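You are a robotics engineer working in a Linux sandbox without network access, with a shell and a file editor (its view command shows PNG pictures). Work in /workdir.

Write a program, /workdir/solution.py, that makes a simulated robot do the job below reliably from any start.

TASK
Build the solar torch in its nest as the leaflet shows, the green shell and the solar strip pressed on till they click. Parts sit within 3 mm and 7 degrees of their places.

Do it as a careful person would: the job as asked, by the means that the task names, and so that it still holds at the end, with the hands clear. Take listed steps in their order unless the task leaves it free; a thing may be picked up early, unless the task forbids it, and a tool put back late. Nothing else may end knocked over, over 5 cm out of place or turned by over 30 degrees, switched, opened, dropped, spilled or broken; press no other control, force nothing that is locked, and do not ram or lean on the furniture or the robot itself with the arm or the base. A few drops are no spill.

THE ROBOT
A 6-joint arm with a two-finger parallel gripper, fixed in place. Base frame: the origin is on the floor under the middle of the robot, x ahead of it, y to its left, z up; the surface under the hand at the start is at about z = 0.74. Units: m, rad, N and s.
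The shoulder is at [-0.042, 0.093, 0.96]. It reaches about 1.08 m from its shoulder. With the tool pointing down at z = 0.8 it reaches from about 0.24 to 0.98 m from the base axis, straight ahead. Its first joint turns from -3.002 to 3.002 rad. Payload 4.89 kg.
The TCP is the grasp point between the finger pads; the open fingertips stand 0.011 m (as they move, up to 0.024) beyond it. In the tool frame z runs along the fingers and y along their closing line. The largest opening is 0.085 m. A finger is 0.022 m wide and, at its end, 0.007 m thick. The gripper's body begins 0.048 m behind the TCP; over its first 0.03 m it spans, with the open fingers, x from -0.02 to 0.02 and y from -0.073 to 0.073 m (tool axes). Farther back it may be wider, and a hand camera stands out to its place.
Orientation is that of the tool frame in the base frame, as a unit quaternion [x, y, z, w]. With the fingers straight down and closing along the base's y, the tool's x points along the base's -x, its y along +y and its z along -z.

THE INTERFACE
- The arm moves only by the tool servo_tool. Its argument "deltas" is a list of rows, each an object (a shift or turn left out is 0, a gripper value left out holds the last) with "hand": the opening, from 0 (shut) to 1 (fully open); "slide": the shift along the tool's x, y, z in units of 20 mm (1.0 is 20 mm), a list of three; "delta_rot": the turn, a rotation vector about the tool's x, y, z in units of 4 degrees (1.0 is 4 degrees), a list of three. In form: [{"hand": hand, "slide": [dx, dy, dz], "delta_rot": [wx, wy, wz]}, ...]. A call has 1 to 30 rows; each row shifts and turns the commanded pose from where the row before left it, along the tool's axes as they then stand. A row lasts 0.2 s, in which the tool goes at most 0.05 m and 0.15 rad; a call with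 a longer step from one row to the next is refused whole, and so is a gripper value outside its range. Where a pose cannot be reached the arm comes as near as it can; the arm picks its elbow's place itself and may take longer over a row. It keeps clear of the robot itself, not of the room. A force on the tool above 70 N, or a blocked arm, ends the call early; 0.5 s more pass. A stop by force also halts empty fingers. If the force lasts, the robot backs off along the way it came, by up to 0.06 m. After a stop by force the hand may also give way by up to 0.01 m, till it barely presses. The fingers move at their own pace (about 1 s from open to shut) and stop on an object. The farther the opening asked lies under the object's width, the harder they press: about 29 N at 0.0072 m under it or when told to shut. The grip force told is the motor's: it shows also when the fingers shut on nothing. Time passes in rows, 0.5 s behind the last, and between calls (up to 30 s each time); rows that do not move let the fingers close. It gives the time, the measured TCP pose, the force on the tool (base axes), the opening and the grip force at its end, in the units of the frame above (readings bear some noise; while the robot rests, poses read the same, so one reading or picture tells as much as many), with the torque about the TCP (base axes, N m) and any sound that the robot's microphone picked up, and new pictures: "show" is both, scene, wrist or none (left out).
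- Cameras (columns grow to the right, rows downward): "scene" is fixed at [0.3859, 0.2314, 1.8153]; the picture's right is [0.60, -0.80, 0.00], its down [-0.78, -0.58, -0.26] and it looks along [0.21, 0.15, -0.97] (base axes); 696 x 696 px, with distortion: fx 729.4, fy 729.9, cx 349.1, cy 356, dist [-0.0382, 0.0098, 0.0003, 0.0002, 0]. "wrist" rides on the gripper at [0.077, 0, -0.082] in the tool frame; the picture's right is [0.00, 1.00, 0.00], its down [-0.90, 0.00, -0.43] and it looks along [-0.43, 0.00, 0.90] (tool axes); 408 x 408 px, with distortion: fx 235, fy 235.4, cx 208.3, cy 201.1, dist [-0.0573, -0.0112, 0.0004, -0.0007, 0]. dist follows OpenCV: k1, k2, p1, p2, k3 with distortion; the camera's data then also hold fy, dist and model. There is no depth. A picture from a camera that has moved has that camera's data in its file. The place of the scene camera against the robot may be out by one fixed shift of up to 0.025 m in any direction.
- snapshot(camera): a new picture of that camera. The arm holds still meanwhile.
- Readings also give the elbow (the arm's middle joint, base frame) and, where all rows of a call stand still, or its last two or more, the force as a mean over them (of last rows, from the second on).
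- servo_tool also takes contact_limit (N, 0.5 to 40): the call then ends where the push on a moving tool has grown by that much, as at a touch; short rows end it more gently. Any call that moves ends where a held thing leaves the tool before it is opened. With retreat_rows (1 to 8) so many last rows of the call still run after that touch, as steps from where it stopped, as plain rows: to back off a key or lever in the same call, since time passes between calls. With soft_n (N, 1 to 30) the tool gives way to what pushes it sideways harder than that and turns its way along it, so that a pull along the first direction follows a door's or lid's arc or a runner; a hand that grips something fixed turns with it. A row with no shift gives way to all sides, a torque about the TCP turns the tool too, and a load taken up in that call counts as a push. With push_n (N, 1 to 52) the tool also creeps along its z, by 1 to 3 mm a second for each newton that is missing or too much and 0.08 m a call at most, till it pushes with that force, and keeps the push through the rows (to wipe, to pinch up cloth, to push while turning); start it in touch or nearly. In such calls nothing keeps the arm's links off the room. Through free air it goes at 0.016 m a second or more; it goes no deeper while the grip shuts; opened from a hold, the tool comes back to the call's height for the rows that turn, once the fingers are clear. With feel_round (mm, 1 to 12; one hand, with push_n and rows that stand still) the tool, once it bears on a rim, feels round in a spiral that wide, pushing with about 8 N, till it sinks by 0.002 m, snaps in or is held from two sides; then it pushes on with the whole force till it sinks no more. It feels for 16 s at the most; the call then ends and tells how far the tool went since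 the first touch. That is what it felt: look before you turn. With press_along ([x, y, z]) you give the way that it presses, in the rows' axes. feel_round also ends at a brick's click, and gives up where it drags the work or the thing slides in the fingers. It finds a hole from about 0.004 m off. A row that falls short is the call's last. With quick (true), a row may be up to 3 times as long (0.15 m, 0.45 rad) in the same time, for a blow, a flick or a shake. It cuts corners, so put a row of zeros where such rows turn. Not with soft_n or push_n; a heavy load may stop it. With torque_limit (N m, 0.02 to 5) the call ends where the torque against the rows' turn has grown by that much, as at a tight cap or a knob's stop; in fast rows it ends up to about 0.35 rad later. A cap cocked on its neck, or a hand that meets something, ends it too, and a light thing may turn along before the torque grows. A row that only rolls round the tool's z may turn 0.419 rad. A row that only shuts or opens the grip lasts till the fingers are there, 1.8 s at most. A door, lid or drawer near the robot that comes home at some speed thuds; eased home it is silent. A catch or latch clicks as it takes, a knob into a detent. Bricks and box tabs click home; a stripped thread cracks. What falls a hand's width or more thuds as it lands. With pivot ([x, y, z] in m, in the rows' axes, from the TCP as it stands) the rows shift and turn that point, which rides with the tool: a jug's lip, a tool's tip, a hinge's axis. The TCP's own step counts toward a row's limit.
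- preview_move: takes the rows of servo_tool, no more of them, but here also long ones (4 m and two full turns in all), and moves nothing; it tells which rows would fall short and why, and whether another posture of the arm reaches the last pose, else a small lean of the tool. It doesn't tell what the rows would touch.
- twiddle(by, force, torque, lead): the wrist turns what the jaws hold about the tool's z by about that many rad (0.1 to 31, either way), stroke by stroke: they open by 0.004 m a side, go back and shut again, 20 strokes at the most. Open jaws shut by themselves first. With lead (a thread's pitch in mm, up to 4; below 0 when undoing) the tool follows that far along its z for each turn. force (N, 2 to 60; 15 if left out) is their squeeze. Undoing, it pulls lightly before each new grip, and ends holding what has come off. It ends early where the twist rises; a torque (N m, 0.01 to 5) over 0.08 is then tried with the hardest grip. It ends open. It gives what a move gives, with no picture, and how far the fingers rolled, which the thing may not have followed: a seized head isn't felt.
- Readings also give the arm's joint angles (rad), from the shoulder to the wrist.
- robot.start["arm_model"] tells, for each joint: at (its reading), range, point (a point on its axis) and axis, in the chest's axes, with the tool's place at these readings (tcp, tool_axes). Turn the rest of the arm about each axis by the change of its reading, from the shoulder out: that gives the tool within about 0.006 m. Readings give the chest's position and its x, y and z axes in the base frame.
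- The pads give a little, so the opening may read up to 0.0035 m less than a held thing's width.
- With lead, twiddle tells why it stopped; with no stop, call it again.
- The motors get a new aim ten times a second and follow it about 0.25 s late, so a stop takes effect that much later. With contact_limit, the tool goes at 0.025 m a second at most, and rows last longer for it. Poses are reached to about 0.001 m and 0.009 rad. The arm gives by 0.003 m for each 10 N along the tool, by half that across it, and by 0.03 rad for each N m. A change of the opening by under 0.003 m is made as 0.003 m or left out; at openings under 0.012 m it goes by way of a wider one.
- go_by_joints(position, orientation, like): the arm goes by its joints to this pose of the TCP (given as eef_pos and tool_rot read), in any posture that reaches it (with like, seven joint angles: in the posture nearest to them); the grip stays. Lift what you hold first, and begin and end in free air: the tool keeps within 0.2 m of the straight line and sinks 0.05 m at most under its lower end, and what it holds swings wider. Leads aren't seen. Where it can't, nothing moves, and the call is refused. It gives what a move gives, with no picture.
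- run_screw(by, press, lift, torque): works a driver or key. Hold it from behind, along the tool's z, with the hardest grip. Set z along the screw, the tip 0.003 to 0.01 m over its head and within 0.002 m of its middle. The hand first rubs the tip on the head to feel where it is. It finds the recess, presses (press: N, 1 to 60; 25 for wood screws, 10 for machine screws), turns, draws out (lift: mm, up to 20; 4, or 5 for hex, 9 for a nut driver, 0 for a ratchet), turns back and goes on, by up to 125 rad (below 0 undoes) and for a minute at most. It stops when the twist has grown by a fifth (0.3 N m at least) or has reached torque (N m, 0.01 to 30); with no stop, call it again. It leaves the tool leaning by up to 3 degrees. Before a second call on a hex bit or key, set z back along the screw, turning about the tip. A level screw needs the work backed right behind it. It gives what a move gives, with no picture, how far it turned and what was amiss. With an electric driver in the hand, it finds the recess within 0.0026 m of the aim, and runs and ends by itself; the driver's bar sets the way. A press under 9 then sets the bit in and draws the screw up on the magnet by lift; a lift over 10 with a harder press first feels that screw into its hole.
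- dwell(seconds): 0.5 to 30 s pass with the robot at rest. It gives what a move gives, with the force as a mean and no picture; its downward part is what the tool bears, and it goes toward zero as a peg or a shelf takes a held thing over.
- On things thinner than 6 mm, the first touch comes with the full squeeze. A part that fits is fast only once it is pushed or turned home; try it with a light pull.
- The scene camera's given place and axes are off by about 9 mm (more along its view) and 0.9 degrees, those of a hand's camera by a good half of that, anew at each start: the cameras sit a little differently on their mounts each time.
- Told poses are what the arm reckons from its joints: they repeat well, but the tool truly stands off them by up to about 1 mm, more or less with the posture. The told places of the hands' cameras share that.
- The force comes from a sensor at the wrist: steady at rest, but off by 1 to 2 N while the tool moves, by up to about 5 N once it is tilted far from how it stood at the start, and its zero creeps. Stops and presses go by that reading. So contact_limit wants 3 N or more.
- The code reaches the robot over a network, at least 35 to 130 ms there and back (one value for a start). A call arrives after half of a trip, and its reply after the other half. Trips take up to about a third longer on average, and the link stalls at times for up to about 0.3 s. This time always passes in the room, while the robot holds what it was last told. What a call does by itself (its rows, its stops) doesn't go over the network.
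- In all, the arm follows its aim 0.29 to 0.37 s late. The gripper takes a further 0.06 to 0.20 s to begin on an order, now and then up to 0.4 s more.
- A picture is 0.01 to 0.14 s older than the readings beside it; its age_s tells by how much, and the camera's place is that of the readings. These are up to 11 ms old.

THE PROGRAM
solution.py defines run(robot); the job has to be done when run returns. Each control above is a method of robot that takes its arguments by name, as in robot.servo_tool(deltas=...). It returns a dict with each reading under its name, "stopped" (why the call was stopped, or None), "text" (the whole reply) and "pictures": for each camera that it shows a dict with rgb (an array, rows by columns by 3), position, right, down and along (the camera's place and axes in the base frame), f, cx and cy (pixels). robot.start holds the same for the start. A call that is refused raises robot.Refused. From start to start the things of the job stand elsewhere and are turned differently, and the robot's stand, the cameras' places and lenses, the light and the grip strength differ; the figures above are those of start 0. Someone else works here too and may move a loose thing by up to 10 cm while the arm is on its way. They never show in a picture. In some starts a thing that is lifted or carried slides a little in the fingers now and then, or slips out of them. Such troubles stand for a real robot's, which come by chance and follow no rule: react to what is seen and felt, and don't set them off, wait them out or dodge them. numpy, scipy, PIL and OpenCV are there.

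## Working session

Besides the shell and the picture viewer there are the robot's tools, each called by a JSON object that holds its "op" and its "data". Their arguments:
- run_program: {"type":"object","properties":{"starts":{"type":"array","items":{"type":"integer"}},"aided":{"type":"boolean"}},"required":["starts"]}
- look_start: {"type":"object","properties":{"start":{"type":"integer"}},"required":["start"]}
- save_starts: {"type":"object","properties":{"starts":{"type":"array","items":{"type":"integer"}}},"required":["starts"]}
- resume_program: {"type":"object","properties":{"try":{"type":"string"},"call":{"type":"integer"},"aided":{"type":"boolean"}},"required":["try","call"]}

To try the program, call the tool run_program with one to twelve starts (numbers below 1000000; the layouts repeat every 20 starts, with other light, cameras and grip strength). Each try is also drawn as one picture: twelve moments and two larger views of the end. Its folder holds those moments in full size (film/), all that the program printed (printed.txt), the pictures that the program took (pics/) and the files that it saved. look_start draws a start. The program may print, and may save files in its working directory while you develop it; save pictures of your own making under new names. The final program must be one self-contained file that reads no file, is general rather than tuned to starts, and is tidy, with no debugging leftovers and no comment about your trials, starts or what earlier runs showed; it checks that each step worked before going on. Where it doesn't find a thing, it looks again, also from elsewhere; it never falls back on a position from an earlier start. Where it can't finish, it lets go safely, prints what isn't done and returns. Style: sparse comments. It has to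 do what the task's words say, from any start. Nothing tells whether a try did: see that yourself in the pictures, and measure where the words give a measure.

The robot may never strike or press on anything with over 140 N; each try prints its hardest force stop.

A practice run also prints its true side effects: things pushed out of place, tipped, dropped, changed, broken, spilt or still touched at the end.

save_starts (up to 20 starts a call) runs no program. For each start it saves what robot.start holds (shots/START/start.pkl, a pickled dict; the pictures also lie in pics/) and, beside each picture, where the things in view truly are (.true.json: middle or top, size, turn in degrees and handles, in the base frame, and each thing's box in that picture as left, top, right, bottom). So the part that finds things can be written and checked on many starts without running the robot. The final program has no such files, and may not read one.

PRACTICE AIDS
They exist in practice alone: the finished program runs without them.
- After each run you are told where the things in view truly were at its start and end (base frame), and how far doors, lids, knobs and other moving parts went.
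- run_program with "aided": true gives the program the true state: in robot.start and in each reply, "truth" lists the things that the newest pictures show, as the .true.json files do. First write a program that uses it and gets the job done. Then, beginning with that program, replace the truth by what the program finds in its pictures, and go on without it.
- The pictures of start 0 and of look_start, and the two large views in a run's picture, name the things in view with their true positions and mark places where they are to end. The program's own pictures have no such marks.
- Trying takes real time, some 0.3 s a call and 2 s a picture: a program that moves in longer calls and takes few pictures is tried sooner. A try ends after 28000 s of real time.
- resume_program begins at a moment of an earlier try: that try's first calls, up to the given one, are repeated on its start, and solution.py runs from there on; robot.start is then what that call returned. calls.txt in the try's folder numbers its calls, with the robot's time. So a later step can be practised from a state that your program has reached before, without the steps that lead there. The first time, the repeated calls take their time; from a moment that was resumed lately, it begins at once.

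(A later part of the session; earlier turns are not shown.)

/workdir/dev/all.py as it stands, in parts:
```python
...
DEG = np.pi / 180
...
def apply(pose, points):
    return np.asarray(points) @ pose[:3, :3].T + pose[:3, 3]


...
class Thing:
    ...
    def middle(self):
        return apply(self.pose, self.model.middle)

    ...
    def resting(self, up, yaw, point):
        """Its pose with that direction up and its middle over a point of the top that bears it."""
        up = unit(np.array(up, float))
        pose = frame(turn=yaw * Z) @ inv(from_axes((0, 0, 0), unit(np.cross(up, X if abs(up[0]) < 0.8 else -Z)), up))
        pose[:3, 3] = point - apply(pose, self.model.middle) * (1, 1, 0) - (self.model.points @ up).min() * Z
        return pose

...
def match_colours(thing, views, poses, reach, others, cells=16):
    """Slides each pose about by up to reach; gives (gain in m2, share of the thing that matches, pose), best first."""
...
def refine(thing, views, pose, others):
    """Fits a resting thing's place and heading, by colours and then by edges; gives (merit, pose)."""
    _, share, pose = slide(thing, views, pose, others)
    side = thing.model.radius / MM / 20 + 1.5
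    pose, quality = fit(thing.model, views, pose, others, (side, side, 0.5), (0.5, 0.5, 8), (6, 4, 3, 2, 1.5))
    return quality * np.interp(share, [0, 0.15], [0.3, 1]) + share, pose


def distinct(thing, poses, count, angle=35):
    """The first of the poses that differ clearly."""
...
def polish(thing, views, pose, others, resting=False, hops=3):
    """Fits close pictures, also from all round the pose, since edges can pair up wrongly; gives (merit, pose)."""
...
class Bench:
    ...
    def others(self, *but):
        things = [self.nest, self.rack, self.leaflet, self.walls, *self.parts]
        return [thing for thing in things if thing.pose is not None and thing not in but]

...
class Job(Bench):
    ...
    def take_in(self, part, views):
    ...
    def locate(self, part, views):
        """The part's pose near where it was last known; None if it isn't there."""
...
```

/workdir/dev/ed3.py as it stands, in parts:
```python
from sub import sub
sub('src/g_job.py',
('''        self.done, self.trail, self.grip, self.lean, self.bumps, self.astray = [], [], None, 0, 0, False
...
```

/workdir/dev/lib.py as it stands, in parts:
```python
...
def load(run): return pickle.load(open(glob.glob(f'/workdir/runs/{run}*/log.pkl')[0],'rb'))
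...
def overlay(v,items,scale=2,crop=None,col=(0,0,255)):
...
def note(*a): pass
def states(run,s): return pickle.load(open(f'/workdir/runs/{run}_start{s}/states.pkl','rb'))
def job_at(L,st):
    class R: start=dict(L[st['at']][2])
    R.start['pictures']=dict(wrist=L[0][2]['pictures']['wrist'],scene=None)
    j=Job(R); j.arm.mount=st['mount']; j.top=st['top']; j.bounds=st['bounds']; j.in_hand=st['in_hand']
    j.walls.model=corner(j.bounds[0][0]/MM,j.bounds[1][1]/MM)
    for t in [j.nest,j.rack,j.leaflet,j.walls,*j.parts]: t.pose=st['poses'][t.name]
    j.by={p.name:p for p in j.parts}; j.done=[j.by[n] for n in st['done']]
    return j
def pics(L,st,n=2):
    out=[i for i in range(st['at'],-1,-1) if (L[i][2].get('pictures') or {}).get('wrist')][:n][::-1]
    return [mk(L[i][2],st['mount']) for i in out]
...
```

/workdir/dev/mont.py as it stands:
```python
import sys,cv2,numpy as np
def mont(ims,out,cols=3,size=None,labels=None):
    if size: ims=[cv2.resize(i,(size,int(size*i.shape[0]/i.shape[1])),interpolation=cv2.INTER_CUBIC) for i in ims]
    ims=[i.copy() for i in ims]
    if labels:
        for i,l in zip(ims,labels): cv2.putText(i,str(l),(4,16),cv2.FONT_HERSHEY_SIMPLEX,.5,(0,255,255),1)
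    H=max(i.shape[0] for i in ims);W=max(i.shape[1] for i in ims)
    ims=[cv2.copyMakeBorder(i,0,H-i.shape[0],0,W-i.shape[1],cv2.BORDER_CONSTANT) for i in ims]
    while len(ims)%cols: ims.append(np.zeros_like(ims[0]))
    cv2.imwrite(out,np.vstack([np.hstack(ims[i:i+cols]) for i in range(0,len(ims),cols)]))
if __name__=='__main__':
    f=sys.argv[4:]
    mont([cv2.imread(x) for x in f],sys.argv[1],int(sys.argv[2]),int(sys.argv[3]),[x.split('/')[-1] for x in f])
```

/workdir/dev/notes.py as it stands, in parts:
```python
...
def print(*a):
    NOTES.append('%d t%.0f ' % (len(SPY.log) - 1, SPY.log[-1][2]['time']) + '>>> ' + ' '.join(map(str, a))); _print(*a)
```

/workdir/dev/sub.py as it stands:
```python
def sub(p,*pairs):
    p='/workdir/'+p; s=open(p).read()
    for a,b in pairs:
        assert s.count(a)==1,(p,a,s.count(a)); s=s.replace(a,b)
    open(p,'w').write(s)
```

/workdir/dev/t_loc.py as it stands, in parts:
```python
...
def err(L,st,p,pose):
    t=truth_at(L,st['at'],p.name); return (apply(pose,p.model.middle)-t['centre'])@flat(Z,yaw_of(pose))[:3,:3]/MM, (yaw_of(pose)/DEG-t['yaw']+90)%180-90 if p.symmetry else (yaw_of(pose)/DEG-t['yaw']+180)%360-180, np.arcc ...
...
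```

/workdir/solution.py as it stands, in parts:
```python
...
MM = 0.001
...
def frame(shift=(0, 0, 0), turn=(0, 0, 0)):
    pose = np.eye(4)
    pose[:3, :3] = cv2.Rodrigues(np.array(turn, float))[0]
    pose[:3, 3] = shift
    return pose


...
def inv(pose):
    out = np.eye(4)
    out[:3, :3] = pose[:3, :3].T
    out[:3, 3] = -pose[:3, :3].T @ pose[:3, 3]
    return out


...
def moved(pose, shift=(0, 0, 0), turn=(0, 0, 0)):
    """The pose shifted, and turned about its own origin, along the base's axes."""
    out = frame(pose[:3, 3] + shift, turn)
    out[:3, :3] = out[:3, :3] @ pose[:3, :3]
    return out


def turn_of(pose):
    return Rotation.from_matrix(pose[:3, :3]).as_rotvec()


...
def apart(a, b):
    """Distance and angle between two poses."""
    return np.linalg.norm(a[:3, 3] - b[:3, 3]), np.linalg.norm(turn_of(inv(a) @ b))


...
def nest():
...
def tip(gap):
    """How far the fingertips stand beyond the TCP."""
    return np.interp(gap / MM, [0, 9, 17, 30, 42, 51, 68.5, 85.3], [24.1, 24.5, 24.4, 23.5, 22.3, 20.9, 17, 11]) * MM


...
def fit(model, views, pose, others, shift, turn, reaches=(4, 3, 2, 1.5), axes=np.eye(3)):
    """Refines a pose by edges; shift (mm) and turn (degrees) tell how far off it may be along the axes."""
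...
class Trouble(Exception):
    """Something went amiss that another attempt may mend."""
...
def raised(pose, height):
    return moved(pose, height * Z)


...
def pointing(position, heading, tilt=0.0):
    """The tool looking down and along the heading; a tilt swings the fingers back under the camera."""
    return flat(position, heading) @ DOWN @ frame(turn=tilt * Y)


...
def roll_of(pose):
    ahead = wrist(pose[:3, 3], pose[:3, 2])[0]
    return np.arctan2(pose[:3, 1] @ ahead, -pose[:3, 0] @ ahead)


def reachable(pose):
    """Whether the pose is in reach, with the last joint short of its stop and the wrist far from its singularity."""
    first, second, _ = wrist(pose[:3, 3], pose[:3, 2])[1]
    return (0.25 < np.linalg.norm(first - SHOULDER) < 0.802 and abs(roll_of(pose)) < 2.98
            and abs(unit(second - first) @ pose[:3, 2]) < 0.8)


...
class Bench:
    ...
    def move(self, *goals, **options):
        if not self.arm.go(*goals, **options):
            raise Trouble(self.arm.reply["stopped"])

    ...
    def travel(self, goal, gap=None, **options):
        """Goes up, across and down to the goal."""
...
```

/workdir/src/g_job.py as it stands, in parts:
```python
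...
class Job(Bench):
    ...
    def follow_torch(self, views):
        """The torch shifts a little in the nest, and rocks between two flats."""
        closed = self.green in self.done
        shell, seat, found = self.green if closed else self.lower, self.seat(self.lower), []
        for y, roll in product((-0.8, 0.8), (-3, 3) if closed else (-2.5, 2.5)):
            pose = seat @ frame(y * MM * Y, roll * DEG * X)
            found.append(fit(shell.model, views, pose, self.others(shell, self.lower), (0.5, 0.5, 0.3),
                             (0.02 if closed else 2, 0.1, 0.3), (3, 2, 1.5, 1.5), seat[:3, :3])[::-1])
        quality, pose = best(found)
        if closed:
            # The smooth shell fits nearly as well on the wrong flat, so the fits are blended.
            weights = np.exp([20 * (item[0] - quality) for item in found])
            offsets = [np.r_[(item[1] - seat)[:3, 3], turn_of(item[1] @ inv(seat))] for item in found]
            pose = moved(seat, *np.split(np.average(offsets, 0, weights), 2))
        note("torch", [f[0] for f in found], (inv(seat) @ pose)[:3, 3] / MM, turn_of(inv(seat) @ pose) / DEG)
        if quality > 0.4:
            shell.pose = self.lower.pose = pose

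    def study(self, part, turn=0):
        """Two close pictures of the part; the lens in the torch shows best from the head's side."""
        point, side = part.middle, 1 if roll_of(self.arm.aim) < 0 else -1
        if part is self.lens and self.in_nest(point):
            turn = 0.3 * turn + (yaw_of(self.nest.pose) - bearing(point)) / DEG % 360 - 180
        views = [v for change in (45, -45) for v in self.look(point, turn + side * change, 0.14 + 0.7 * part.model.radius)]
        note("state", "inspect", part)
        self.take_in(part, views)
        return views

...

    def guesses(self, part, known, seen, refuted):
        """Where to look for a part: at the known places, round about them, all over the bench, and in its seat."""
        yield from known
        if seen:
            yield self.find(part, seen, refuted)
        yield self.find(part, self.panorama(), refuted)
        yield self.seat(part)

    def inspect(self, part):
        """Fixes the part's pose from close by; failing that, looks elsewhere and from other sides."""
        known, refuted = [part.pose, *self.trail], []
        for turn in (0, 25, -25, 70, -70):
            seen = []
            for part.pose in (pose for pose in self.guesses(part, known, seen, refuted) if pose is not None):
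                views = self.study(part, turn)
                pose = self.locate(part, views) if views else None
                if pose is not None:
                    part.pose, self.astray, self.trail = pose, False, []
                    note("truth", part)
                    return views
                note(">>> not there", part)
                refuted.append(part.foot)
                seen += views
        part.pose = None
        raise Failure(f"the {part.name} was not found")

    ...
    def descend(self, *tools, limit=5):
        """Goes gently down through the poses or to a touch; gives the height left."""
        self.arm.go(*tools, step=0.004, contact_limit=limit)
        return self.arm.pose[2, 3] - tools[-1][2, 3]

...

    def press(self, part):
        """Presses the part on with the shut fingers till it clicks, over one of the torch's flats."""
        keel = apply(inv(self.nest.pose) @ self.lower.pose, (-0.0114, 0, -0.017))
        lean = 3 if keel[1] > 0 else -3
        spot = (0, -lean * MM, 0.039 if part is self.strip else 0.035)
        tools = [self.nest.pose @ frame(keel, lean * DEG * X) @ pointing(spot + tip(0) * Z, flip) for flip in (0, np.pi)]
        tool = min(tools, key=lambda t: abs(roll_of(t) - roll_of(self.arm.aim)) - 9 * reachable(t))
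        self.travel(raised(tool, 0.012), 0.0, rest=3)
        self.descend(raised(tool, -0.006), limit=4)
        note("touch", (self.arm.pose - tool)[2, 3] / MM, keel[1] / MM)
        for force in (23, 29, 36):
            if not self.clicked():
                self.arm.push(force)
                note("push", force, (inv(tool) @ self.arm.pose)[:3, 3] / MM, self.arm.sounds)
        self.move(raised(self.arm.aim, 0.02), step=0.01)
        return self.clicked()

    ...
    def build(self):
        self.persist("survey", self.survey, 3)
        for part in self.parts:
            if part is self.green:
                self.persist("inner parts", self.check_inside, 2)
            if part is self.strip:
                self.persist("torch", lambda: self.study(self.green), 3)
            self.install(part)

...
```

```bash
cd /workdir && cat src/d_vision.py
```

```text
# ---------------------------------------------------------------- vision

# Mean and spread of each colour: log brightness against the table's, red - green, yellow - blue.
PALETTE = np.array([
    [(0.0, -0.22, -0.29), (0.5, 0.06, 0.075)],
    [(-0.7, 0.0, -0.02), (0.36, 0.07, 0.09)],
    [(0.3, 0.03, 0.05), (0.36, 0.055, 0.075)],
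    [(-0.25, 0.8, 0.5), (0.45, 0.3, 0.19)],
    [(-0.2, 0.28, 1.08), (0.5, 0.13, 0.27)],
    [(-0.15, -1.25, 0.75), (0.4, 0.35, 0.24)],
    [(-0.6, -0.46, 0.13), (0.4, 0.19, 0.13)],
    [(0.1, 0.24, 0.41), (0.4, 0.07, 0.1)],
    [(-1.15, -0.05, -0.33), (0.3, 0.1, 0.27)],
    [(0.25, -0.02, -0.01), (0.25, 0.1, 0.14)],
    [(0.1, 0.05, 0.3), (0.6, 0.15, 0.3)],
], np.float32)
MIX = np.array([[1 / 3, 1 / 3, 1 / 3], [1, -1, 0], [0.5, 0.5, -1]], np.float32)
TABLE_RGB = np.array([75, 98.5, 117.5])


def tones_of(rgb):
    tones = cv2.GaussianBlur(np.float32(rgb), (0, 0), 0.7) @ MIX.T
    level = tones[..., :1] + 10
    return np.dstack([np.log(level), tones[..., 1:] / level])


def white_balance(picture):
    """The gains of the channels that undo a camera's colour cast, from the dull blue of the bench's top."""
    hues, usual = tones_of(picture["rgb"])[..., 1:], (-0.25, -0.35)
    for spread in (0.2, 0.12, 0.08, 0.06):
        table = (np.abs(hues - usual) < spread).all(2)
        usual = np.median(hues[table], axis=0)
    gains = TABLE_RGB / np.median(picture["rgb"][table], axis=0)
    return gains / gains.mean()


class View:
    """A picture of the wrist camera, with the hand's pose and opening."""

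    def __init__(self, picture, gains, tool, gap, mount):
        self.tool, self.gap, self.mount = tool, gap, mount
        rgb = np.float32(picture["rgb"] * gains)
        self.size = np.array(rgb.shape[1::-1])
        self.focal = np.array([picture["f"], picture.get("fy", picture["f"])])
        self.centre = np.array([picture["cx"], picture["cy"]])
        self.dist = np.array(picture.get("dist", np.zeros(5)), float)
        self.image = rgb @ MIX.T * np.float32([1, 0.7, 0.8])
        tones = tones_of(rgb)
        table = (np.abs(tones[..., 1:] - PALETTE[TABLE, 0, 1:]) < 0.11).all(2)
        if table.sum() > 500:
            usual = np.median(tones[table], axis=0)
            tones -= usual - PALETTE[TABLE, 0]
            share = cv2.blur(np.float32(table), (121, 121))
            tones[..., 0] -= 0.7 * cv2.blur(tones[..., 0] * table, (121, 121)) / (share + 0.05)
        else:
            tones[..., 0] -= np.median(tones[..., 0])
        self.tones = tones

    @property
    def pose(self):
        return self.tool @ self.mount

    @property
    def eye(self):
        return self.pose[:3, 3]

    def project(self, points):
        """Pixels of points in the camera's frame."""
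        x, y = (points[:, :2] / np.maximum(points[:, 2:], 1e-4)).T
        k1, k2, p1, p2, k3 = self.dist
        r = np.minimum(x * x + y * y, 2.2)
        gain = 1 + r * (k1 + r * (k2 + r * k3))
        return self.centre + self.focal * np.stack([x * gain + 2 * p1 * x * y + p2 * (r + 2 * x * x),
                                                    y * gain + p1 * (r + 2 * y * y) + 2 * p2 * x * y], 1)

    def inside(self, pixels):
        return ((pixels > 3) & (pixels < self.size - 4)).all(1)

    def masked(self, points, margin):
        """Which points are behind the gripper."""
        return gripper(round(self.gap / MM)).hits(self.tool, self.eye, points, margin)[0] < 1

    def sees(self, point):
        return self.inside(self.project(apply(inv(self.pose), [point])))[0] and not self.masked([point], 3 * MM)[0]


def camera_pose(picture):
    return from_axes(picture["position"], unit(np.array(picture["down"])), unit(np.array(picture["along"])))


def sample(image, pixels):
    pixels = np.asarray(pixels, np.float32)
    return cv2.remap(image, pixels[..., 0], pixels[..., 1], cv2.INTER_CUBIC, borderMode=cv2.BORDER_REPLICATE)


class Edges:
    """A model's visible edges, each point paired with an edge of the picture within reach (pixels)."""

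    SPACING = 2.0

    def __init__(self, view, model, seen, reach, hidden):
        self.view = view
        points, directions, worth = model.outline(inv(seen)[:3, 3], self.SPACING / view.focal[0])
        local = apply(seen, points)
        pixels = view.project(local)
        keep = view.inside(pixels) & (local[:, 2] > 0.02) & ~hidden(apply(view.pose, local))
        self.points, pixels = points[keep], pixels[keep]
        along = unit(view.project(apply(seen, self.points + 1e-4 * directions[keep])) - pixels)
        self.normals = along @ np.array([[0, 1], [-1, 0]])
        self.targets, self.weights, self.clear = pixels, np.zeros(len(pixels)), np.zeros(len(pixels))
        if len(pixels) == 0:
            return
        across = np.abs(self.normals @ pixels.T - (self.normals * pixels).sum(1, keepdims=True))
        beside = np.abs(along @ pixels.T - (along * pixels).sum(1, keepdims=True)) < 0.6 * self.SPACING
        self.clear = worth[keep] * np.interp(np.where(beside & (across > 0.35), across, 99).min(1), [1.6, 3.2], [0.1, 1])
        steps = np.arange(-np.ceil(reach) - 1.5, np.ceil(reach) + 1.6, 0.5)
        path = pixels[:, None] + self.normals[:, None] * steps[:, None]
        profile = sum(sample(view.image, path + along[:, None] * t) for t in (-0.9, 0, 0.9)) / 3
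        slope = np.linalg.norm(profile[:, 3:] - profile[:, :-3], axis=2) / 1.5
        where, inner = (steps[3:] + steps[:-3]) / 2, slope[:, 1:-1]
        peaks = (inner >= slope[:, :-2]) & (inner > slope[:, 2:])
        appeal = peaks * np.sqrt(inner) * np.exp(-0.5 * (where[1:-1] / (0.7 * reach)) ** 2)
        peak, rows = appeal.argmax(1) + 1, np.arange(len(pixels))
        left, top, right = (slope[rows, peak + i] for i in (-1, 0, 1))
        offset = where[peak] + 0.25 * np.clip((left - right) / np.minimum(left - 2 * top + right, -1e-6), -1, 1)
        self.targets = pixels + self.normals * offset[:, None]
        self.weights = self.clear * (appeal.max(1) > 0) * np.interp(top, [2.5, 6, 14], [0, 0.6, 1])

    def errors(self, seen):
        return ((self.view.project(apply(seen, self.points)) - self.targets) * self.normals).sum(1)


def solve(terms, spread, reaches):
    """The unknowns that lay the models on the pictures' edges, and the share of edges that then match.

    A term is (view, model, its pose in the camera's frame as a function of the unknowns, test for hidden points).
    """
    spread = np.array(spread, float)
    x = np.zeros(len(spread))
    for reach in reaches:
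        matches = [(Edges(view, model, seen(x), reach, hidden), seen) for view, model, seen, hidden in terms]
        for _ in range(2):
            hessian, gradient = np.diag(spread ** -2), x / spread ** 2
            for edges, seen in matches:
                error = edges.errors(seen(x))
                slopes = np.array([edges.errors(seen(x + step)) - error for step in 1e-6 * np.eye(len(x))]) / 1e-6
                weight = edges.weights / (1 + (error / (0.35 * reach)) ** 2) ** 2
                hessian, gradient = hessian + slopes * weight @ slopes.T, gradient + slopes @ (weight * error)
            x = x - np.linalg.solve(hessian, gradient)
    matched = sum(edges.weights @ np.exp(-0.5 * (edges.errors(seen(x)) / 0.6) ** 2) for edges, seen in matches)
    return x, matched / (sum(edges.clear.sum() for edges, _ in matches) + 5)


def best(found):
    return max(found, key=lambda item: item[0], default=(-1, None))


def nothing(points):
    return np.zeros(len(points), bool)


def hidden_by(view, others):
    def hidden(points):
        out = view.masked(points, 0.7 * MM)
        for other in others:
            out |= other.model.hits(other.pose, view.eye, points, -2 * MM * other.model.hollow.any())[0] < 0.995
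        return out

    return hidden


def fit(model, views, pose, others, shift, turn, reaches=(4, 3, 2, 1.5), axes=np.eye(3)):
    """Refines a pose by edges; shift (mm) and turn (degrees) tell how far off it may be along the axes."""
    centre = frame(model.middle)

    def placed(x):
        return moved(pose @ centre, axes @ x[:3], axes @ x[3:]) @ inv(centre)

    terms = [(v, model, lambda x, back=inv(v.pose): back @ placed(x), hidden_by(v, others)) for v in views]
    x, quality = solve(terms, np.r_[np.multiply(shift, MM), np.multiply(turn, DEG)], reaches)
    return placed(x), quality


def grain(image, faint):
    """The direction of the edges as vectors of twice their angle; an edge of that faintness counts half."""
    dx, dy = (cv2.Sobel(image, -1, *order, scale=1 / 8).reshape(*image.shape[:2], -1) for order in ((1, 0), (0, 1)))
    xx, yy, xy = (dx * dx).sum(2), (dy * dy).sum(2), (dx * dy).sum(2)
    return np.dstack([xx - yy, 2 * xy]) / (xx + yy + faint ** 2)[..., None]


class Plan:
    """Pictures laid on a level plane, with the evidence for each colour against what is known to be there."""

    def __init__(self, views, centre, half, step, others):
        self.eye, self.centre, self.step = views[0].eye, np.array(centre, float), step
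        self.half = int(np.ceil(half / step))
        side = np.arange(-self.half, self.half + 1) * step
        shape = (len(side), len(side))
        self.points = (self.centre + side[None, :, None] * X + side[:, None, None] * Y).reshape(-1, 3)
        sums = np.zeros((len(self.points), ANY + 2), np.float32)
        for view in views:
            pixels = view.project(apply(inv(view.pose), self.points))
            cells = np.flatnonzero(view.inside(pixels))
            cells = cells[~view.masked(self.points[cells], 1.5 * MM)]
            depth, behind = np.full(len(cells), np.inf), np.full(len(cells), TABLE)
            for other in others:
                share, colour = other.model.hits(other.pose, view.eye, self.points[cells], 0.5 * step)
                share = np.maximum(share, 1.001 * other.model.hollow.any())
                behind, depth = np.where(share < depth, colour, behind), np.minimum(share, depth)
            free = (depth > 1) & (behind != ANY)
            tones = sample(view.tones, pixels.reshape(*shape, 2)).reshape(-1, 1, 3)[cells[free]]
            likeness = np.exp(-0.4 * (((tones - PALETTE[:, 0]) / PALETTE[:, 1]) ** 2).sum(2))
            known = likeness[np.arange(len(tones)), behind[free]][:, None]
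            floor = np.maximum(known, 0.06)
            sums[cells[free]] += np.c_[(likeness - floor) / (likeness + floor), np.clip(1 - known / 0.12, 0, 1), np.ones(len(tones))]
        means = (sums / np.maximum(sums[:, -1:], 1)).reshape(*shape, -1)
        self.evidence, self.stray = means[..., :ANY], means[..., ANY]
        self.bare = (means[..., -1] > 0) & (self.stray < 0.1)
        self.grain = grain(sample(view.image, pixels.reshape(*shape, 2)), 4) * means[..., -1:]

    def point(self, column, row):
        return self.centre + np.array([column - self.half, row - self.half, 0]) * self.step

    def own(self, model):
        return self.evidence[..., np.setdiff1d(model.colours, ANY)].max(2).clip(0)

    def paint(self, model, pose, half):
        """The model's colours on the middle of the plane, and -1 beside it."""
        points = apply(pose, model.points)
        rays = points - self.eye
        spots = self.eye + rays * ((self.centre[2] - self.eye[2]) / np.minimum(rays[:, 2:], -0.02))
        spots = np.int32(((spots - self.centre)[:, :2] / self.step + half) * 16)
        canvas = np.full((2 * half + 1,) * 2, -1, np.int16)
        order = [-np.linalg.norm(rays[solid].mean(0)) if model.colours[i] != ANY else -9 for i, solid in enumerate(model.solids)]
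        order[0] = min(order[0], -8) if model.colours[0] == BOARD and pose[2, 2] > 0.5 else order[0]
        for i in np.argsort(order):
            corners = spots[model.solids[i]]
            if model.shiny[i]:
                cv2.fillConvexPoly(canvas, cv2.convexHull(corners), ANY, cv2.LINE_8, 4)
                corners = corners[np.argsort(points[model.solids[i], 2])[-4:]]
            cv2.fillConvexPoly(canvas, cv2.convexHull(corners), int(model.colours[i]), cv2.LINE_8, 4)
        return canvas

    def scores(self, model, pose, half, odd):
        """How well the model explains the plane at each shift, less what is odd round it; and its area."""
        canvas = self.paint(model, pose, half)
        body = np.uint8(canvas >= 0)
        ring = np.float32(cv2.dilate(body, np.ones((7, 7))) > cv2.dilate(body, np.ones((3, 3))))
        total = -cv2.matchTemplate(odd, ring, cv2.TM_CCORR)
        for colour in np.setdiff1d(model.colours, ANY):
            total += cv2.matchTemplate(np.ascontiguousarray(self.evidence[..., colour]), np.float32(canvas == colour), cv2.TM_CCORR)
        outline = cv2.matchTemplate(self.grain, grain(cv2.GaussianBlur(np.float32(canvas + 1), (3, 3), 0), 0.2), cv2.TM_CCORR)
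        return total, outline, ((canvas >= 0) & (canvas != ANY)).sum()


def match_colours(thing, views, poses, reach, others, cells=16):
    """Slides each pose about by up to reach; gives (gain in m2, share of the thing that matches, pose), best first."""
    model = thing.model
    step, half = model.radius / cells, int(1.5 * cells) + 3
    centre = np.mean([apply(pose, model.middle) for pose in poses], axis=0)
    plans = [Plan([view], centre, reach + half * step, step, others) for view in views]
    odds = [0.6 * plan.own(model) + 0.4 * plan.stray for plan in plans]
    found = []
    for pose in poses:
        colours, outline, area = (sum(a) for a in zip(*(plan.scores(model, pose, half, odd) for plan, odd in zip(plans, odds))))
        total = colours + 0.25 * cells * outline
        row, column = np.unravel_index(total.argmax(), total.shape)
        shift = plans[0].point(column + half, row + half) - centre
        found.append((total.max() * step ** 2, colours[row, column] / (area + 1), moved(pose, shift)))
    return sorted(found, key=lambda item: -item[0])


def blobs(thing, plan):
    """The likeliest places for a thing on a plane."""
    own, size = plan.own(thing.model), thing.model.radius / plan.step
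    bump = cv2.GaussianBlur(own, (0, 0), 0.4 * size) - 0.8 * cv2.GaussianBlur(np.maximum(own, plan.stray), (0, 0), size)
    rows, columns = np.nonzero((bump == cv2.dilate(bump, np.ones((int(size) + 2,) * 2))) & (bump > 0.03))
    return [plan.point(columns[i], rows[i]) for i in np.argsort(-bump[rows, columns])]


def find_mount(view):
    """The camera's pose on the hand, roughly, from the fingers in one picture."""
    pads, seen = finger_pads(view.gap), inv(view.mount)
    edges = Edges(view, pads, seen, 1, nothing)
    grey = cv2.GaussianBlur(np.log(view.image[..., 0] + 10), (0, 0), 1.5)
    slope = np.dstack([cv2.Sobel(grey, -1, 1, 0), cv2.Sobel(grey, -1, 0, 1)])

    def contrast(shift):
        pixels = view.project(apply(seen, edges.points) - shift).round().astype(int).clip(0, view.size - 1)
        return np.sqrt(np.abs((slope[pixels[:, 1], pixels[:, 0]] * edges.normals).sum(1))).mean()

    side, deep = np.arange(-19.5, 20, 1.5) * MM, np.arange(-27, 28, 3) * MM
    rough = view.mount @ frame(max(np.array(list(product(side, side, deep))), key=contrast))
    term = (view, pads, lambda x: inv(rough @ frame(x[:3], x[3:])), nothing)
    x, _ = solve([term], [0.005] * 3 + [0.004] * 3, (4, 3, 2, 1.5))
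    return rough @ frame(x[:3], x[3:])


def calibrate(thing, views):
    """The camera's pose on the hand and the thing's pose, from the fingers and from views all round the thing."""
    mount = views[0].mount

    def camera(x):
        return mount @ frame(x[:3], x[3:6])

    def placed(x):
        return moved(thing.pose, x[6:9], x[9:])

    terms = [(v, thing.model, lambda x, v=v: inv(v.tool @ camera(x)) @ placed(x), hidden_by(v, [])) for v in views]
    terms.append((views[0], finger_pads(views[0].gap), lambda x: inv(camera(x)), nothing))
    x, quality = solve(terms, [0.004] * 3 + [0.015] * 3 + [0.005] * 3 + [0.0005, 0.0005, 0.02], (9, 7, 5, 4, 3, 2, 1.5))
    return camera(x), placed(x), quality


def nearest(views, point):
    return sorted(views, key=lambda v: np.linalg.norm(v.eye - point) + (not v.sees(point + 0.01 * Z)))[:3]


def slide(thing, views, pose, others):
    """The best match of colours with a small turn and shift."""
    radius, centre = thing.model.radius, frame(thing.model.middle)
    poses = [moved(pose @ centre, turn=yaw * DEG * Z) @ inv(centre) for yaw in range(-6, 7, 2)]
    return match_colours(thing, views, poses, min(0.4 * radius, 0.02 + 0.1 * radius), others, 22 if radius < 0.04 else 44)[0]


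def refine(thing, views, pose, others):
    """Fits a resting thing's place and heading, by colours and then by edges; gives (merit, pose)."""
    _, share, pose = slide(thing, views, pose, others)
    side = thing.model.radius / MM / 20 + 1.5
    pose, quality = fit(thing.model, views, pose, others, (side, side, 0.5), (0.5, 0.5, 8), (6, 4, 3, 2, 1.5))
    return quality * np.interp(share, [0, 0.15], [0.3, 1]) + share, pose


def distinct(thing, poses, count, angle=35):
    """The first of the poses that differ clearly."""
    kept = []
    for pose in poses:
        gaps = (apart(thing.like(pose, other), other) for other in kept)
        if len(kept) < count and all(turn > angle * DEG or shift > 0.5 * thing.model.radius for shift, turn in gaps):
            kept.append(pose)
    return kept


def search(thing, views, point, reach, others, ups, tries=2):
    """Poses of the thing resting near the point, with their merits, the best first."""
    poses = [thing.resting(up, yaw * DEG, point) for up in ups for yaw in range(0, 360, 10)]
    kept = distinct(thing, [match[2] for match in match_colours(thing, views, poses, reach, others)], tries)
    return sorted((refine(thing, views, pose, others) for pose in kept), key=lambda item: -item[0])


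def cover(thing, views, pose, others):
    """The share of the thing's outline in which its colours show."""
    step, shown = thing.model.radius / 22, [[0]]
    for view in views:
        plan = Plan([view], apply(pose, thing.model.middle), 36 * step, step, others)
        canvas = plan.paint(thing.model, pose, plan.half)
        rows, columns = np.nonzero((canvas >= 0) & (canvas != ANY))
        shown.append(plan.evidence[rows, columns, canvas[rows, columns]].clip(0))
    return np.concatenate(shown).mean()


def polish(thing, views, pose, others, resting=False, hops=3):
    """Fits close pictures, also from all round the pose, since edges can pair up wrongly; gives (merit, pose)."""
    def attempt(start):
        return fit(thing.model, views, start, others, shift, turn, (3, 2.5, 2, 1.5), axes)[::-1]

    axes, thin = flat(Z, yaw_of(pose))[:3, :3], thing.model.high[2] < 3 * MM
    shift, turn = ((1.5, 1.5, 0.5), (0.5, 0.5, 3)) if resting else ((1.5, 1.5, 1.5), (3, 3, 3))
    turn = np.multiply(turn, (0.02 if thin else 1, 1, 1))
    found = attempt(pose)
    for _ in range(hops):
        better = best(attempt(moved(found[1], step * MM * axis)) for axis in axes.T[:3 - resting] for step in (2.2, -2.2))
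        if better[0] < found[0] + 0.02:
            break
        found = better
    quality, pose = found
    share = cover(thing, views, pose, others)
    return quality * np.interp(share, [0.03, 0.15], [0, 1]) + 0.2 * share, pose


def duel(thing, views, pose, rival, others):
    """How much the colours speak for the rival where it differs from the pose, from -2 to 2."""
    step, votes = thing.model.radius / 30, [np.zeros(50)]
    for view in views:
        plan = Plan([view], apply(pose, thing.model.middle), 56 * step, step, others)
        evidence = np.dstack([plan.evidence, np.zeros((*plan.stray.shape, 2))])
        one, two = (plan.paint(thing.model, p, plan.half) for p in (pose, rival))
        cells = np.nonzero((one != two) & (one != ANY) & (two != ANY))
        votes.append(evidence[(*cells, two[cells])] - evidence[(*cells, one[cells])])
    return np.concatenate(votes).mean()


def settle(thing, views, found, others):
    """The best of the poses found; edges say little about which way round or up it is, so the colours decide that."""
    (merit, pose), centre = best(found), frame(thing.model.middle)
    for rival in [item[1] for item in found if item[0] > merit - 0.15]:
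        if apart(thing.like(rival, pose), pose)[1] > 60 * DEG and duel(thing, views, pose, rival, others) > 0.15:
            pose = rival
    twin = pose @ centre @ frame(turn=np.pi * Z) @ inv(centre)
    return polish(thing, views, twin, others, True)[1] if duel(thing, views, pose, twin, others) > 0.15 else pose


def possible(thing, pose, others, top):
    """Whether the thing could lie so without cutting into the bench's top or another thing."""
    points = apply(pose, thing.model.skin(thing.model.radius / 5))
    for other in others:
        local = apply(inv(other.pose), points)
        if other.model.hollow.any():
            depths = other.model.distances(local[local[:, 2] < -5 * MM])
            if depths.min(initial=0) < -2.5 * MM and depths.max() > 0:
                return False
        elif other.model.distance(local, 0.001) < -(6 if other.seat else 3.5) * MM:
            return False
        elif thing.symmetry == other.symmetry == ROUND and other.model.distance(local.mean(0)[None]) < 0:
            return False
    return points[:, 2].min() > top - 3.5 * MM


def propped(thing, pose, others):
    points = apply(pose, thing.model.skin(thing.model.radius / 10))
    return any(other.model.distance(apply(inv(other.pose), points)) < 3 * MM for other in others)


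def rummage(thing, views, point, reach, others):
    """Poses of the thing lying anyhow on others, over a point of the bench's top."""
    count = np.arange(0.5, 50)
    height, around = 1 - count / 25, count * 2.39996
    ups = np.c_[np.sqrt(1 - height ** 2)[:, None] * np.c_[np.cos(around), np.sin(around)], height]
    if thing.symmetry == ROUND:
        ups = [(np.sin(pitch * DEG), 0, np.cos(pitch * DEG)) for pitch in range(-84, 90, 14)]
    elif thing.model.radius > 0.04:
        ups = [np.add(up, (x, y, 0)) for x, y, up in product((0, 0.25, -0.25), (0, 0.5, -0.5), thing.ups)]
    turns = [thing.resting(up, yaw * DEG, point) for up in ups for yaw in range(0, 360, 20 if thing.model.radius < 0.04 else 8)]
    matches = []
    for height in np.arange(0.01, 0.07, 0.008):
        poses = [moved(pose, point + height * Z - apply(pose, thing.model.middle)) for pose in turns]
        poses = [pose for pose in poses if apply(pose, thing.model.points)[:, 2].min() > point[2] - 0.006]
        if poses:
            matches += [m for m in match_colours(thing, views, poses, reach, others, 11)[:80] if possible(thing, m[2], others, point[2])]
    return distinct(thing, [match[2] for match in sorted(matches, key=lambda item: -item[0])], 60, 18)


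def shortlist(thing, views, poses, others, top):
    """Fits rough poses in all six ways, and the best few again with some turns; their merit is cut for that freedom."""
    centre, found = frame(thing.model.middle), []
    for hops in (0, 1, 2):
        poses = [fit(thing.model, views, pose, others, (3, 3, 4), (12, 12, 12), (7, 5, 4, 3))[0] for pose in poses]
        found += [polish(thing, views, pose, others, hops=hops) for pose in poses if possible(thing, pose, others, top)]
        found.sort(key=lambda item: -item[0])
        poses = [pose @ centre @ frame(turn=turn * DEG * axis) @ inv(centre)
                 for pose in distinct(thing, [item[1] for item in found], 4 - 2 * hops) for axis in (X, Y, Z) for turn in (12, -12)]
    return [(merit - 0.06, pose) for merit, pose in found[:4] if propped(thing, pose, others)]
```

```bash
cd /workdir/dev && export OMP_NUM_THREADS=1 OPENBLAS_NUM_THREADS=1 && cat > t_x.py <<'EOF'
import sys,lib; from lib import *
from t_loc import err
lib.note=lambda *a: None
run,s,at='042','181',30
L=spy(run,s); st=[x for x in states(run,s) if x['at']==at][-1]; j=job_at(L,st); p=j.by[st['part']]; vs=pics(L,st)
j.take_in(p,vs); others=j.others(p); ground=np.r_[p.middle[:2],j.top]
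print('prior',err(L,st,p,p.pose))
poses = [p.resting(up, yaw * DEG, ground) for up in p.ups for yaw in range(0, 360, 10)]
M=match_colours(p, vs, poses, .05, others)
kept=distinct(p,[m[2] for m in M],10)
for k in kept:
    g=[m for m in M if m[2] is k][0]
    r=refine(p,vs,k,others); q=polish(p,vs,r[1],others,True)
    print('%.0f %.2f'%(g[0]*1e6,g[1]),err(L,st,p,k),'refined %.2f polished %.2f'%(r[0],q[0]),err(L,st,p,q[1]))
q=polish(p,vs,p.pose,others,True); print('prior polished',q[0],err(L,st,p,q[1]))
pose=j.locate(p,vs)
mont([overlay(v,[(p.model,pose)],6,(apply(pose,p.model.middle),50)) for v in vs],'/tmp/see.png',2)
EOF
python t_x.py
```

```text
prior (array([ 63.35, -26.78,  -0.66]), np.float64(-17.40448021411271), np.float64(0.12528073944655801))
2038 0.44 (array([-5.08, -2.77, -1.19]), np.float64(-177.0), np.float64(8.103207011311657e-05)) refined 0.85 polished 0.67 (array([-8.19, -0.77, -1.18]), np.float64(-179.75603297442558), np.float64(0.16010030654968427))
2010 0.43 (array([ 0.27, -5.08, -0.64]), np.float64(93.0), np.float64(90.0)) refined 0.65 polished 0.41 (array([-2.3 ,  2.1 , -0.77]), np.float64(-50.88658892118542), np.float64(89.98127483074879))
1961 0.36 (array([ 0.74,  1.89, -2.91]), np.float64(-17.0), np.float64(127.95423087509727)) refined 0.63 polished 0.38 (array([ 2.29,  0.81, -2.95]), np.float64(-11.567383417840745), np.float64(127.96617596200761))
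1911 0.32 (array([-2.28, -1.95, -2.91]), np.float64(173.0), np.float64(127.95423087509727)) refined 0.54 polished 0.33 (array([-2.07, -1.63, -2.78]), np.float64(163.72253043435137), np.float64(127.92468595608406))
1899 0.36 (array([ 0.27, -3.83, -0.64]), np.float64(93.0), np.float64(90.0)) refined 0.77 polished 0.57 (array([ 0.74, -0.14, -0.75]), np.float64(23.555866629378244), np.float64(89.71450144583942))
1813 0.40 (array([-0.88,  1.7 , -1.19]), np.float64(12.999999999999972), np.float64(8.103207011311657e-05)) refined 1.30 polished 0.92 (array([ 0.05,  0.87, -1.17]), np.float64(0.5110570567846651), np.float64(0.37112770337814593))
1791 0.42 (array([ 1.52, -1.34, -0.64]), np.float64(93.0), np.float64(90.0)) refined 0.80 polished 0.49 (array([-0.25, -0.96, -1.1 ]), np.float64(173.26074580568877), np.float64(89.83483352392953))
1764 0.34 (array([ 0.27, -6.33, -0.64]), np.float64(93.0), np.float64(90.0)) refined 0.57 polished 0.41 (array([-1.84, -0.39, -0.36]), np.float64(176.92644052932002), np.float64(89.92072018614103))
1756 0.36 (array([ 3.73,  0.93, -1.19]), np.float64(-7.0), np.float64(179.9999189589348)) refined 1.12 polished 0.87 (array([ 0.04,  0.79, -1.37]), np.float64(0.5455511361010963), np.float64(179.6777980347849))
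1653 0.34 (array([-2.78,  4.27, -2.91]), np.float64(-117.0), np.float64(127.95423087509727)) refined 0.56 polished 0.35 (array([-2.37,  0.47, -2.83]), np.float64(-122.92940871712699), np.float64(127.95489725778478))
prior polished 0.0 (array([ 63.41, -26.73,  -0.66]), np.float64(-17.440522620829512), np.float64(0.12600201891461293))
```

View /tmp/see.png

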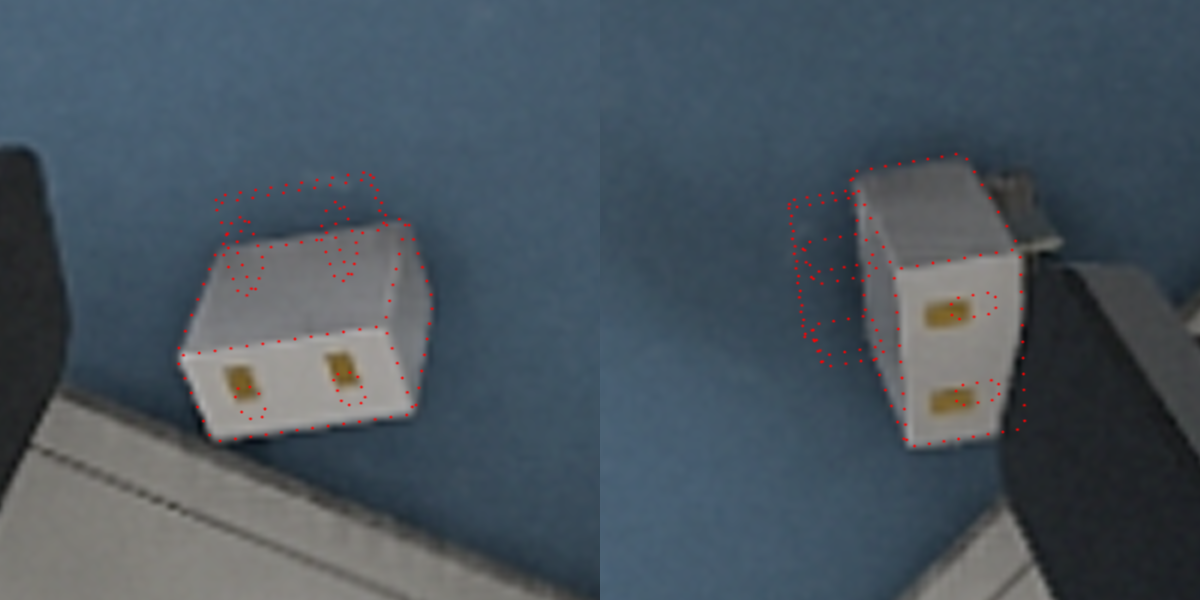

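```bash
cd /workdir && cp -r src /tmp/src_040 && python - <<'EOF'
import sys; sys.path.insert(0,'dev')
from sub import sub
sub('src/g_job.py',
('''            pose = moved(seat, *np.split(np.average(offsets, 0, weights), 2))
''','''            pose = moved(seat, *np.split(np.average(offsets, 0, weights), 2))
        elif quality < 0.6 and self.rolled(views) > max(quality + 0.1, 0.5):
            self.level()
            raise Trouble("the torch had rolled in the nest")
'''),
('''    def study(self, part, turn=0):
''','''    def rolled(self, views):
        """How well the open torch fits when it is rolled far to one side."""
        seat, others = self.seat(self.lower), self.others(*self.parts)
        poses = [seat @ frame((0, -0.07 * roll * MM, 0.12 * abs(roll) * MM), roll * DEG * X) for roll in (-40, -27, -14, 14, 27, 40)]
        found = [fit(self.lower.model, views, pose, others, (1, 2, 2), (6, 1, 1), (6, 4, 3, 2, 1.5), seat[:3, :3]) for pose in poses]
        note("rolled", [(turn_of(inv(seat) @ p)[0] / DEG, q) for p, q in found])
        return max((quality for pose, quality in found if apart(pose, seat)[1] > 9 * DEG), default=0)

    def study(self, part, turn=0):
'''),
('''                views = self.study(part, turn)
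                pose = self.locate(part, views) if views else None
                if pose is not None:
''','''                views, pose = self.examine(part, turn)
                if pose is not None:
'''),
('''    def guesses(self, part, known, seen, refuted):
''','''    def examine(self, part, turn):
        """Close pictures and the part's pose in them; they are taken anew if it shows far off their middle."""
        for _ in range(2):
            views = self.study(part, turn)
            pose = self.locate(part, views) if views else None
            if pose is None or np.linalg.norm((apply(pose, part.model.middle) - part.middle)[:2]) < 0.04:
                break
            note("off middle", part)
            part.pose = pose
        return views, pose

    def guesses(self, part, known, seen, refuted):
'''),
('''    def press(self, part):
''','''    def level(self, gap=0.031):
        """Rolls the open torch back onto its base, with a fingertip on either rim."""
        tool = self.handiest(self.seat(self.lower) @ pointing((0.026, 0, tip(gap)), flip) for flip in (0, np.pi))
        self.travel(raised(tool, 0.025), gap, rest=3)
        self.descend(tool, limit=8)
        note("level", (self.arm.pose - tool)[:3, 3] / MM)
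        self.move(raised(self.arm.aim, 0.02), step=0.01)

    def handiest(self, tools):
        return min(tools, key=lambda tool: abs(roll_of(tool) - roll_of(self.arm.aim)) - 9 * reachable(tool))

    def press(self, part):
'''),
('''        tools = [self.nest.pose @ frame(keel, lean * DEG * X) @ pointing(spot + tip(0) * Z, flip) for flip in (0, np.pi)]
        tool = min(tools, key=lambda t: abs(roll_of(t) - roll_of(self.arm.aim)) - 9 * reachable(t))
''','''        tool = self.handiest(self.nest.pose @ frame(keel, lean * DEG * X) @ pointing(spot + tip(0) * Z, flip) for flip in (0, np.pi))
'''))
EOF
dev/build_resume.sh 042_start181 "100"; tail -1 solution.py; sed -n 50,62p runs/041_start181/calls.txt | tr '\n' ';'
```

```text
FROM = '042_start181', 100
50 209.9 s servo_tool;51 211.5 s servo_tool;52 212.7 s servo_tool;53 219.6 s servo_tool;54 221.0 s servo_tool;55 222.6 s servo_tool;56 232.4 s servo_tool;57 233.8 s servo_tool;58 235.0 s servo_tool;59 236.4 s servo_tool;60 237.4 s servo_tool;61 240.8 s servo_tool;62 245.5 s servo_tool;
```

{"op": "resume_program", "data": {"try": "041_start181", "call": 59, "aided": true}}

```text
start 181: the program ran to its end; ended at 309 s after 14 calls; force stops 0; side effects: none; picture: runs/043_start181/film.png
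truly, at the start (base frame, m): lower shell middle [0.534, 0.526, 0.75], turned -58.0 degrees; charging pin block middle [0.756, 0.413, 0.751], turned -110.0 degrees; torch battery middle [0.724, 0.119, 0.751], turned 115.0 degrees; circuit board middle [0.827, 0.283, 0.747], turned -18.0 degrees; switch block middle [0.603, 0.304, 0.75], turned 65.0 degrees; lamp cup middle [0.814, 0.173, 0.771], turned -135.0 degrees; round lens middle [0.769, 0.218, 0.771], turned -45.0 degrees; upper shell middle [0.485, 0.351, 0.754], turned -63.0 degrees; solar strip middle [0.882, 0.105, 0.76], turned -45.0 degrees
truly, at the end (base frame, m): lower shell middle [0.67, 0.373, 0.767], turned -46.0 degrees; charging pin block middle [0.623, 0.424, 0.778], turned -46.0 degrees; torch battery middle [0.648, 0.396, 0.778], turned -46.0 degrees; circuit board middle [0.827, 0.283, 0.747], turned -18.0 degrees; switch block middle [0.603, 0.304, 0.75], turned 65.0 degrees; lamp cup middle [0.814, 0.173, 0.771], turned -135.0 degrees; round lens middle [0.769, 0.218, 0.771], turned -45.0 degrees; upper shell middle [0.485, 0.351, 0.754], turned -63.0 degrees; solar strip middle [0.882, 0.105, 0.76], turned -45.0 degrees; leaflet middle [0.87, 0.576, 0.873], turned -44.0 degrees
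battery: the fingers did not close on it
```

```bash
cd /workdir && cut -c1-220 runs/043_start181/notes.txt; cd dev; python - <<'EOF'
from lib import *
L=pickle.load(open('/workdir/runs/043_start181/log.pkl','rb'))
for i,(n,a,r) in enumerate(L):
    print(i,[(t['name'][:7],np.round(t['centre'],4).tolist(),t['tilt']) for t in r.get('truth') or [] if t['name'] in('lower shell','torch battery')], r['finger_gap'], r['stopped'])
EOF
```

```text
3 t246 rolled [[-40.06 0.343] [-25.47 0.418] [-13.00 0.311] [10.74 0.33] [25.94 0.353] [41.46 0.317]]
3 t246 torch [0.301 0.354 0.323 0.29] [-0.08 -0.97 -0.23] [4.66 -0.02 -0.00]
3 t246 locate battery [0.363 0.368 0.381 0.62 0.61]
3 t246 truth battery err [0.092 2.69 -5.50] yaw -1 tilt 1/27
3 t246 off seat battery [-0.51 -2.72 -0.59] [-2.99 -1.40 -0.95]
5 t254 hover battery 0.503 0.428 [-0.71 0.52 0.027]
8 t265 >>> battery: the fingers did not close on it
12 t276 torch [0.506 0.54 0.771 0.771] [0.258 0.651 0.009] [-2.70 0.024 -0.68]
12 t276 locate battery [0.756 0.751 0.761 0.751 0.751 0.705 0.705 0.704 0.694 0.708 0.706 0.7 0.693]
12 t276 truth battery err [0.028 1.53 -0.4] yaw 1 tilt 2/3
12 t276 off seat battery [0.378 0.305 0.00] [1.38 0.99 0.706]
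0 [('lower s', [0.663, 0.366, 0.772], 27), ('torch b', [0.644, 0.393, 0.782], 27)] 0.0347 None
1 [('lower s', [0.663, 0.366, 0.772], 27), ('torch b', [0.644, 0.393, 0.782], 27)] 0.0347 None
2 [('lower s', [0.663, 0.366, 0.772], 27), ('torch b', [0.644, 0.393, 0.782], 27)] 0.0849 None
3 [('lower s', [0.663, 0.366, 0.772], 27), ('torch b', [0.644, 0.393, 0.782], 27)] 0.0849 None
4 [('lower s', [0.663, 0.366, 0.772], 27), ('torch b', [0.644, 0.393, 0.782], 27)] 0.0849 None
5 [('lower s', [0.663, 0.366, 0.772], 27), ('torch b', [0.644, 0.393, 0.782], 27)] 0.0403 None
6 [('lower s', [0.67, 0.373, 0.767], 4), ('torch b', [0.648, 0.397, 0.778], 4)] 0.0403 None
7 [('lower s', [0.67, 0.373, 0.767], 4), ('torch b', [0.648, 0.396, 0.779], 3)] 0.0332 None
8 [('lower s', [0.67, 0.373, 0.767], 3), ('torch b', [0.648, 0.396, 0.778], 3)] 0.04 None
9 [('lower s', [0.67, 0.373, 0.767], 3), ('torch b', [0.648, 0.396, 0.778], 3)] 0.0403 None
10 [('lower s', [0.67, 0.373, 0.767], 3), ('torch b', [0.648, 0.396, 0.778], 3)] 0.0403 None
11 [('lower s', [0.67, 0.373, 0.767], 3), ('torch b', [0.648, 0.396, 0.778], 3)] 0.0853 None
12 [('lower s', [0.67, 0.373, 0.767], 3), ('torch b', [0.648, 0.396, 0.778], 3)] 0.0853 None
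13 [('lower s', [0.67, 0.373, 0.767], 3), ('torch b', [0.648, 0.396, 0.778], 3)] 0.0853 None
14 [('lower s', [0.67, 0.373, 0.767], 3), ('torch b', [0.648, 0.396, 0.778], 3)] 0.0853 None
```

```bash
cd /workdir && python - <<'EOF'
import sys; sys.path.insert(0,'dev')
from sub import sub
sub('src/g_job.py',
('''        poses = [seat @ frame((0, -0.07 * roll * MM, 0.12 * abs(roll) * MM), roll * DEG * X) for roll in (-40, -27, -14, 14, 27, 40)]
''','''        leans = product((-40, -27, -14, 14, 27, 40), (-0.05, 0.13))
        poses = [seat @ frame(np.array([0, ride * roll, 0.12 * abs(roll)]) * MM, roll * DEG * X) for roll, ride in leans]
'''),
('gap=0.031','gap=0.034'))
EOF
cd dev; export OMP_NUM_THREADS=1 OPENBLAS_NUM_THREADS=1; cat > t_roll.py <<'EOF'
import sys,lib,re; from lib import *
out=[]; lib.note=lambda *a: out.append(a)
def one(run,s,at,verbose=False):
    L=spy(run,s); st=[x for x in states(run,s) if x['at']==int(at) and x['tag']=='inspect']
    if not st: return
    st=st[-1]; j=job_at(L,st); vs=pics(L,st)
    if j.green in j.done: return
    t0=time.time(); q=j.rolled(vs)
    if verbose: print([(round(a),round(b,2)) for a,b in out[-1][1]])
    return q,time.time()-t0,st['part']
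print(one('043','181',3,True))
for f in sorted(glob.glob('/workdir/runs/0[34]*_start*/notes.txt')):
    run,s=f.split('/')[-2].split('_start')
    for l in open(f):
        m=re.match(r'(\d+) t\d+ torch \[(.*?)\]',l)
        if m and len(m[2].split())==4 and max(map(float,m[2].split()))<.6:
            try: r=one(run,s,m[1])
            except Exception as e: r=None
            if r: print(run,s,m[1],'level %.2f rolled %.2f %.0fs %s'%(max(map(float,m[2].split())),*r),flush=True)
EOF
timeout 550 python t_roll.py
```

```text
Traceback (most recent call last):
  File "/workdir/dev/t_roll.py", line 11, in <module>
    print(one('043','181',3,True))
          ~~~^^^^^^^^^^^^^^^^^^^^
  File "/workdir/dev/t_roll.py", line 6, in one
    st=st[-1]; j=job_at(L,st); vs=pics(L,st)
                 ~~~~~~^^^^^^
  File "/workdir/dev/lib.py", line 38, in job_at
    R.start['pictures']=dict(wrist=L[0][2]['pictures']['wrist'],scene=None)
                                   ~~~~~~~~~~~~~~~~~~~^^^^^^^^^
KeyError: 'wrist'
```

```bash
cd /workdir/dev; export OMP_NUM_THREADS=1 OPENBLAS_NUM_THREADS=1; sed -i "s/R.start\['pictures'\]=dict(wrist=L\[0\]\[2\]\['pictures'\]\['wrist'\],scene=None)/R.start['pictures']=dict(wrist=None,scene=None)/" lib.py; timeout 550 python t_roll.py
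```

```text
[(-40, np.float64(0.38)), (-35, np.float64(0.49)), (-25, np.float64(0.41)), (-27, np.float64(0.74)), (-13, np.float64(0.31)), (-20, np.float64(0.41)), (8, np.float64(0.29)), (16, np.float64(0.32)), (29, np.float64(0.33)), (28, np.float64(0.26)), (41, np.float64(0.32)), (39, np.float64(0.27))]
(np.float64(0.7423523533842825), 1.6704652309417725, 'battery')
030 104 192 level 0.29 rolled 0.37 1s green shell
030 111 178 level 0.42 rolled 0.28 1s lens
030 111 213 level 0.55 rolled 0.38 1s lens
031 114 165 level 0.59 rolled 0.33 1s lens
032 128 240 level 0.31 rolled 0.41 1s green shell
033 139 43 level 0.36 rolled 0.45 1s lower shell
039 162 207 level 0.30 rolled 0.39 1s green shell
039 163 144 level 0.31 rolled 0.41 1s green shell
039 168 211 level 0.30 rolled 0.40 1s green shell
039 169 262 level 0.25 rolled 0.39 1s green shell
043 181 3 level 0.35 rolled 0.74 1s battery
```

```bash
cd /workdir && python - <<'EOF'
import sys; sys.path.insert(0,'dev')
from sub import sub
sub('src/g_job.py',('max(quality + 0.1, 0.5)','max(quality + 0.1, 0.53)'),('self.check_inside, 2)','self.check_inside, 3)'))
EOF
dev/build_resume.sh 042_start181 "100"; tail -1 solution.py
```

```text
FROM = '042_start181', 100
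```

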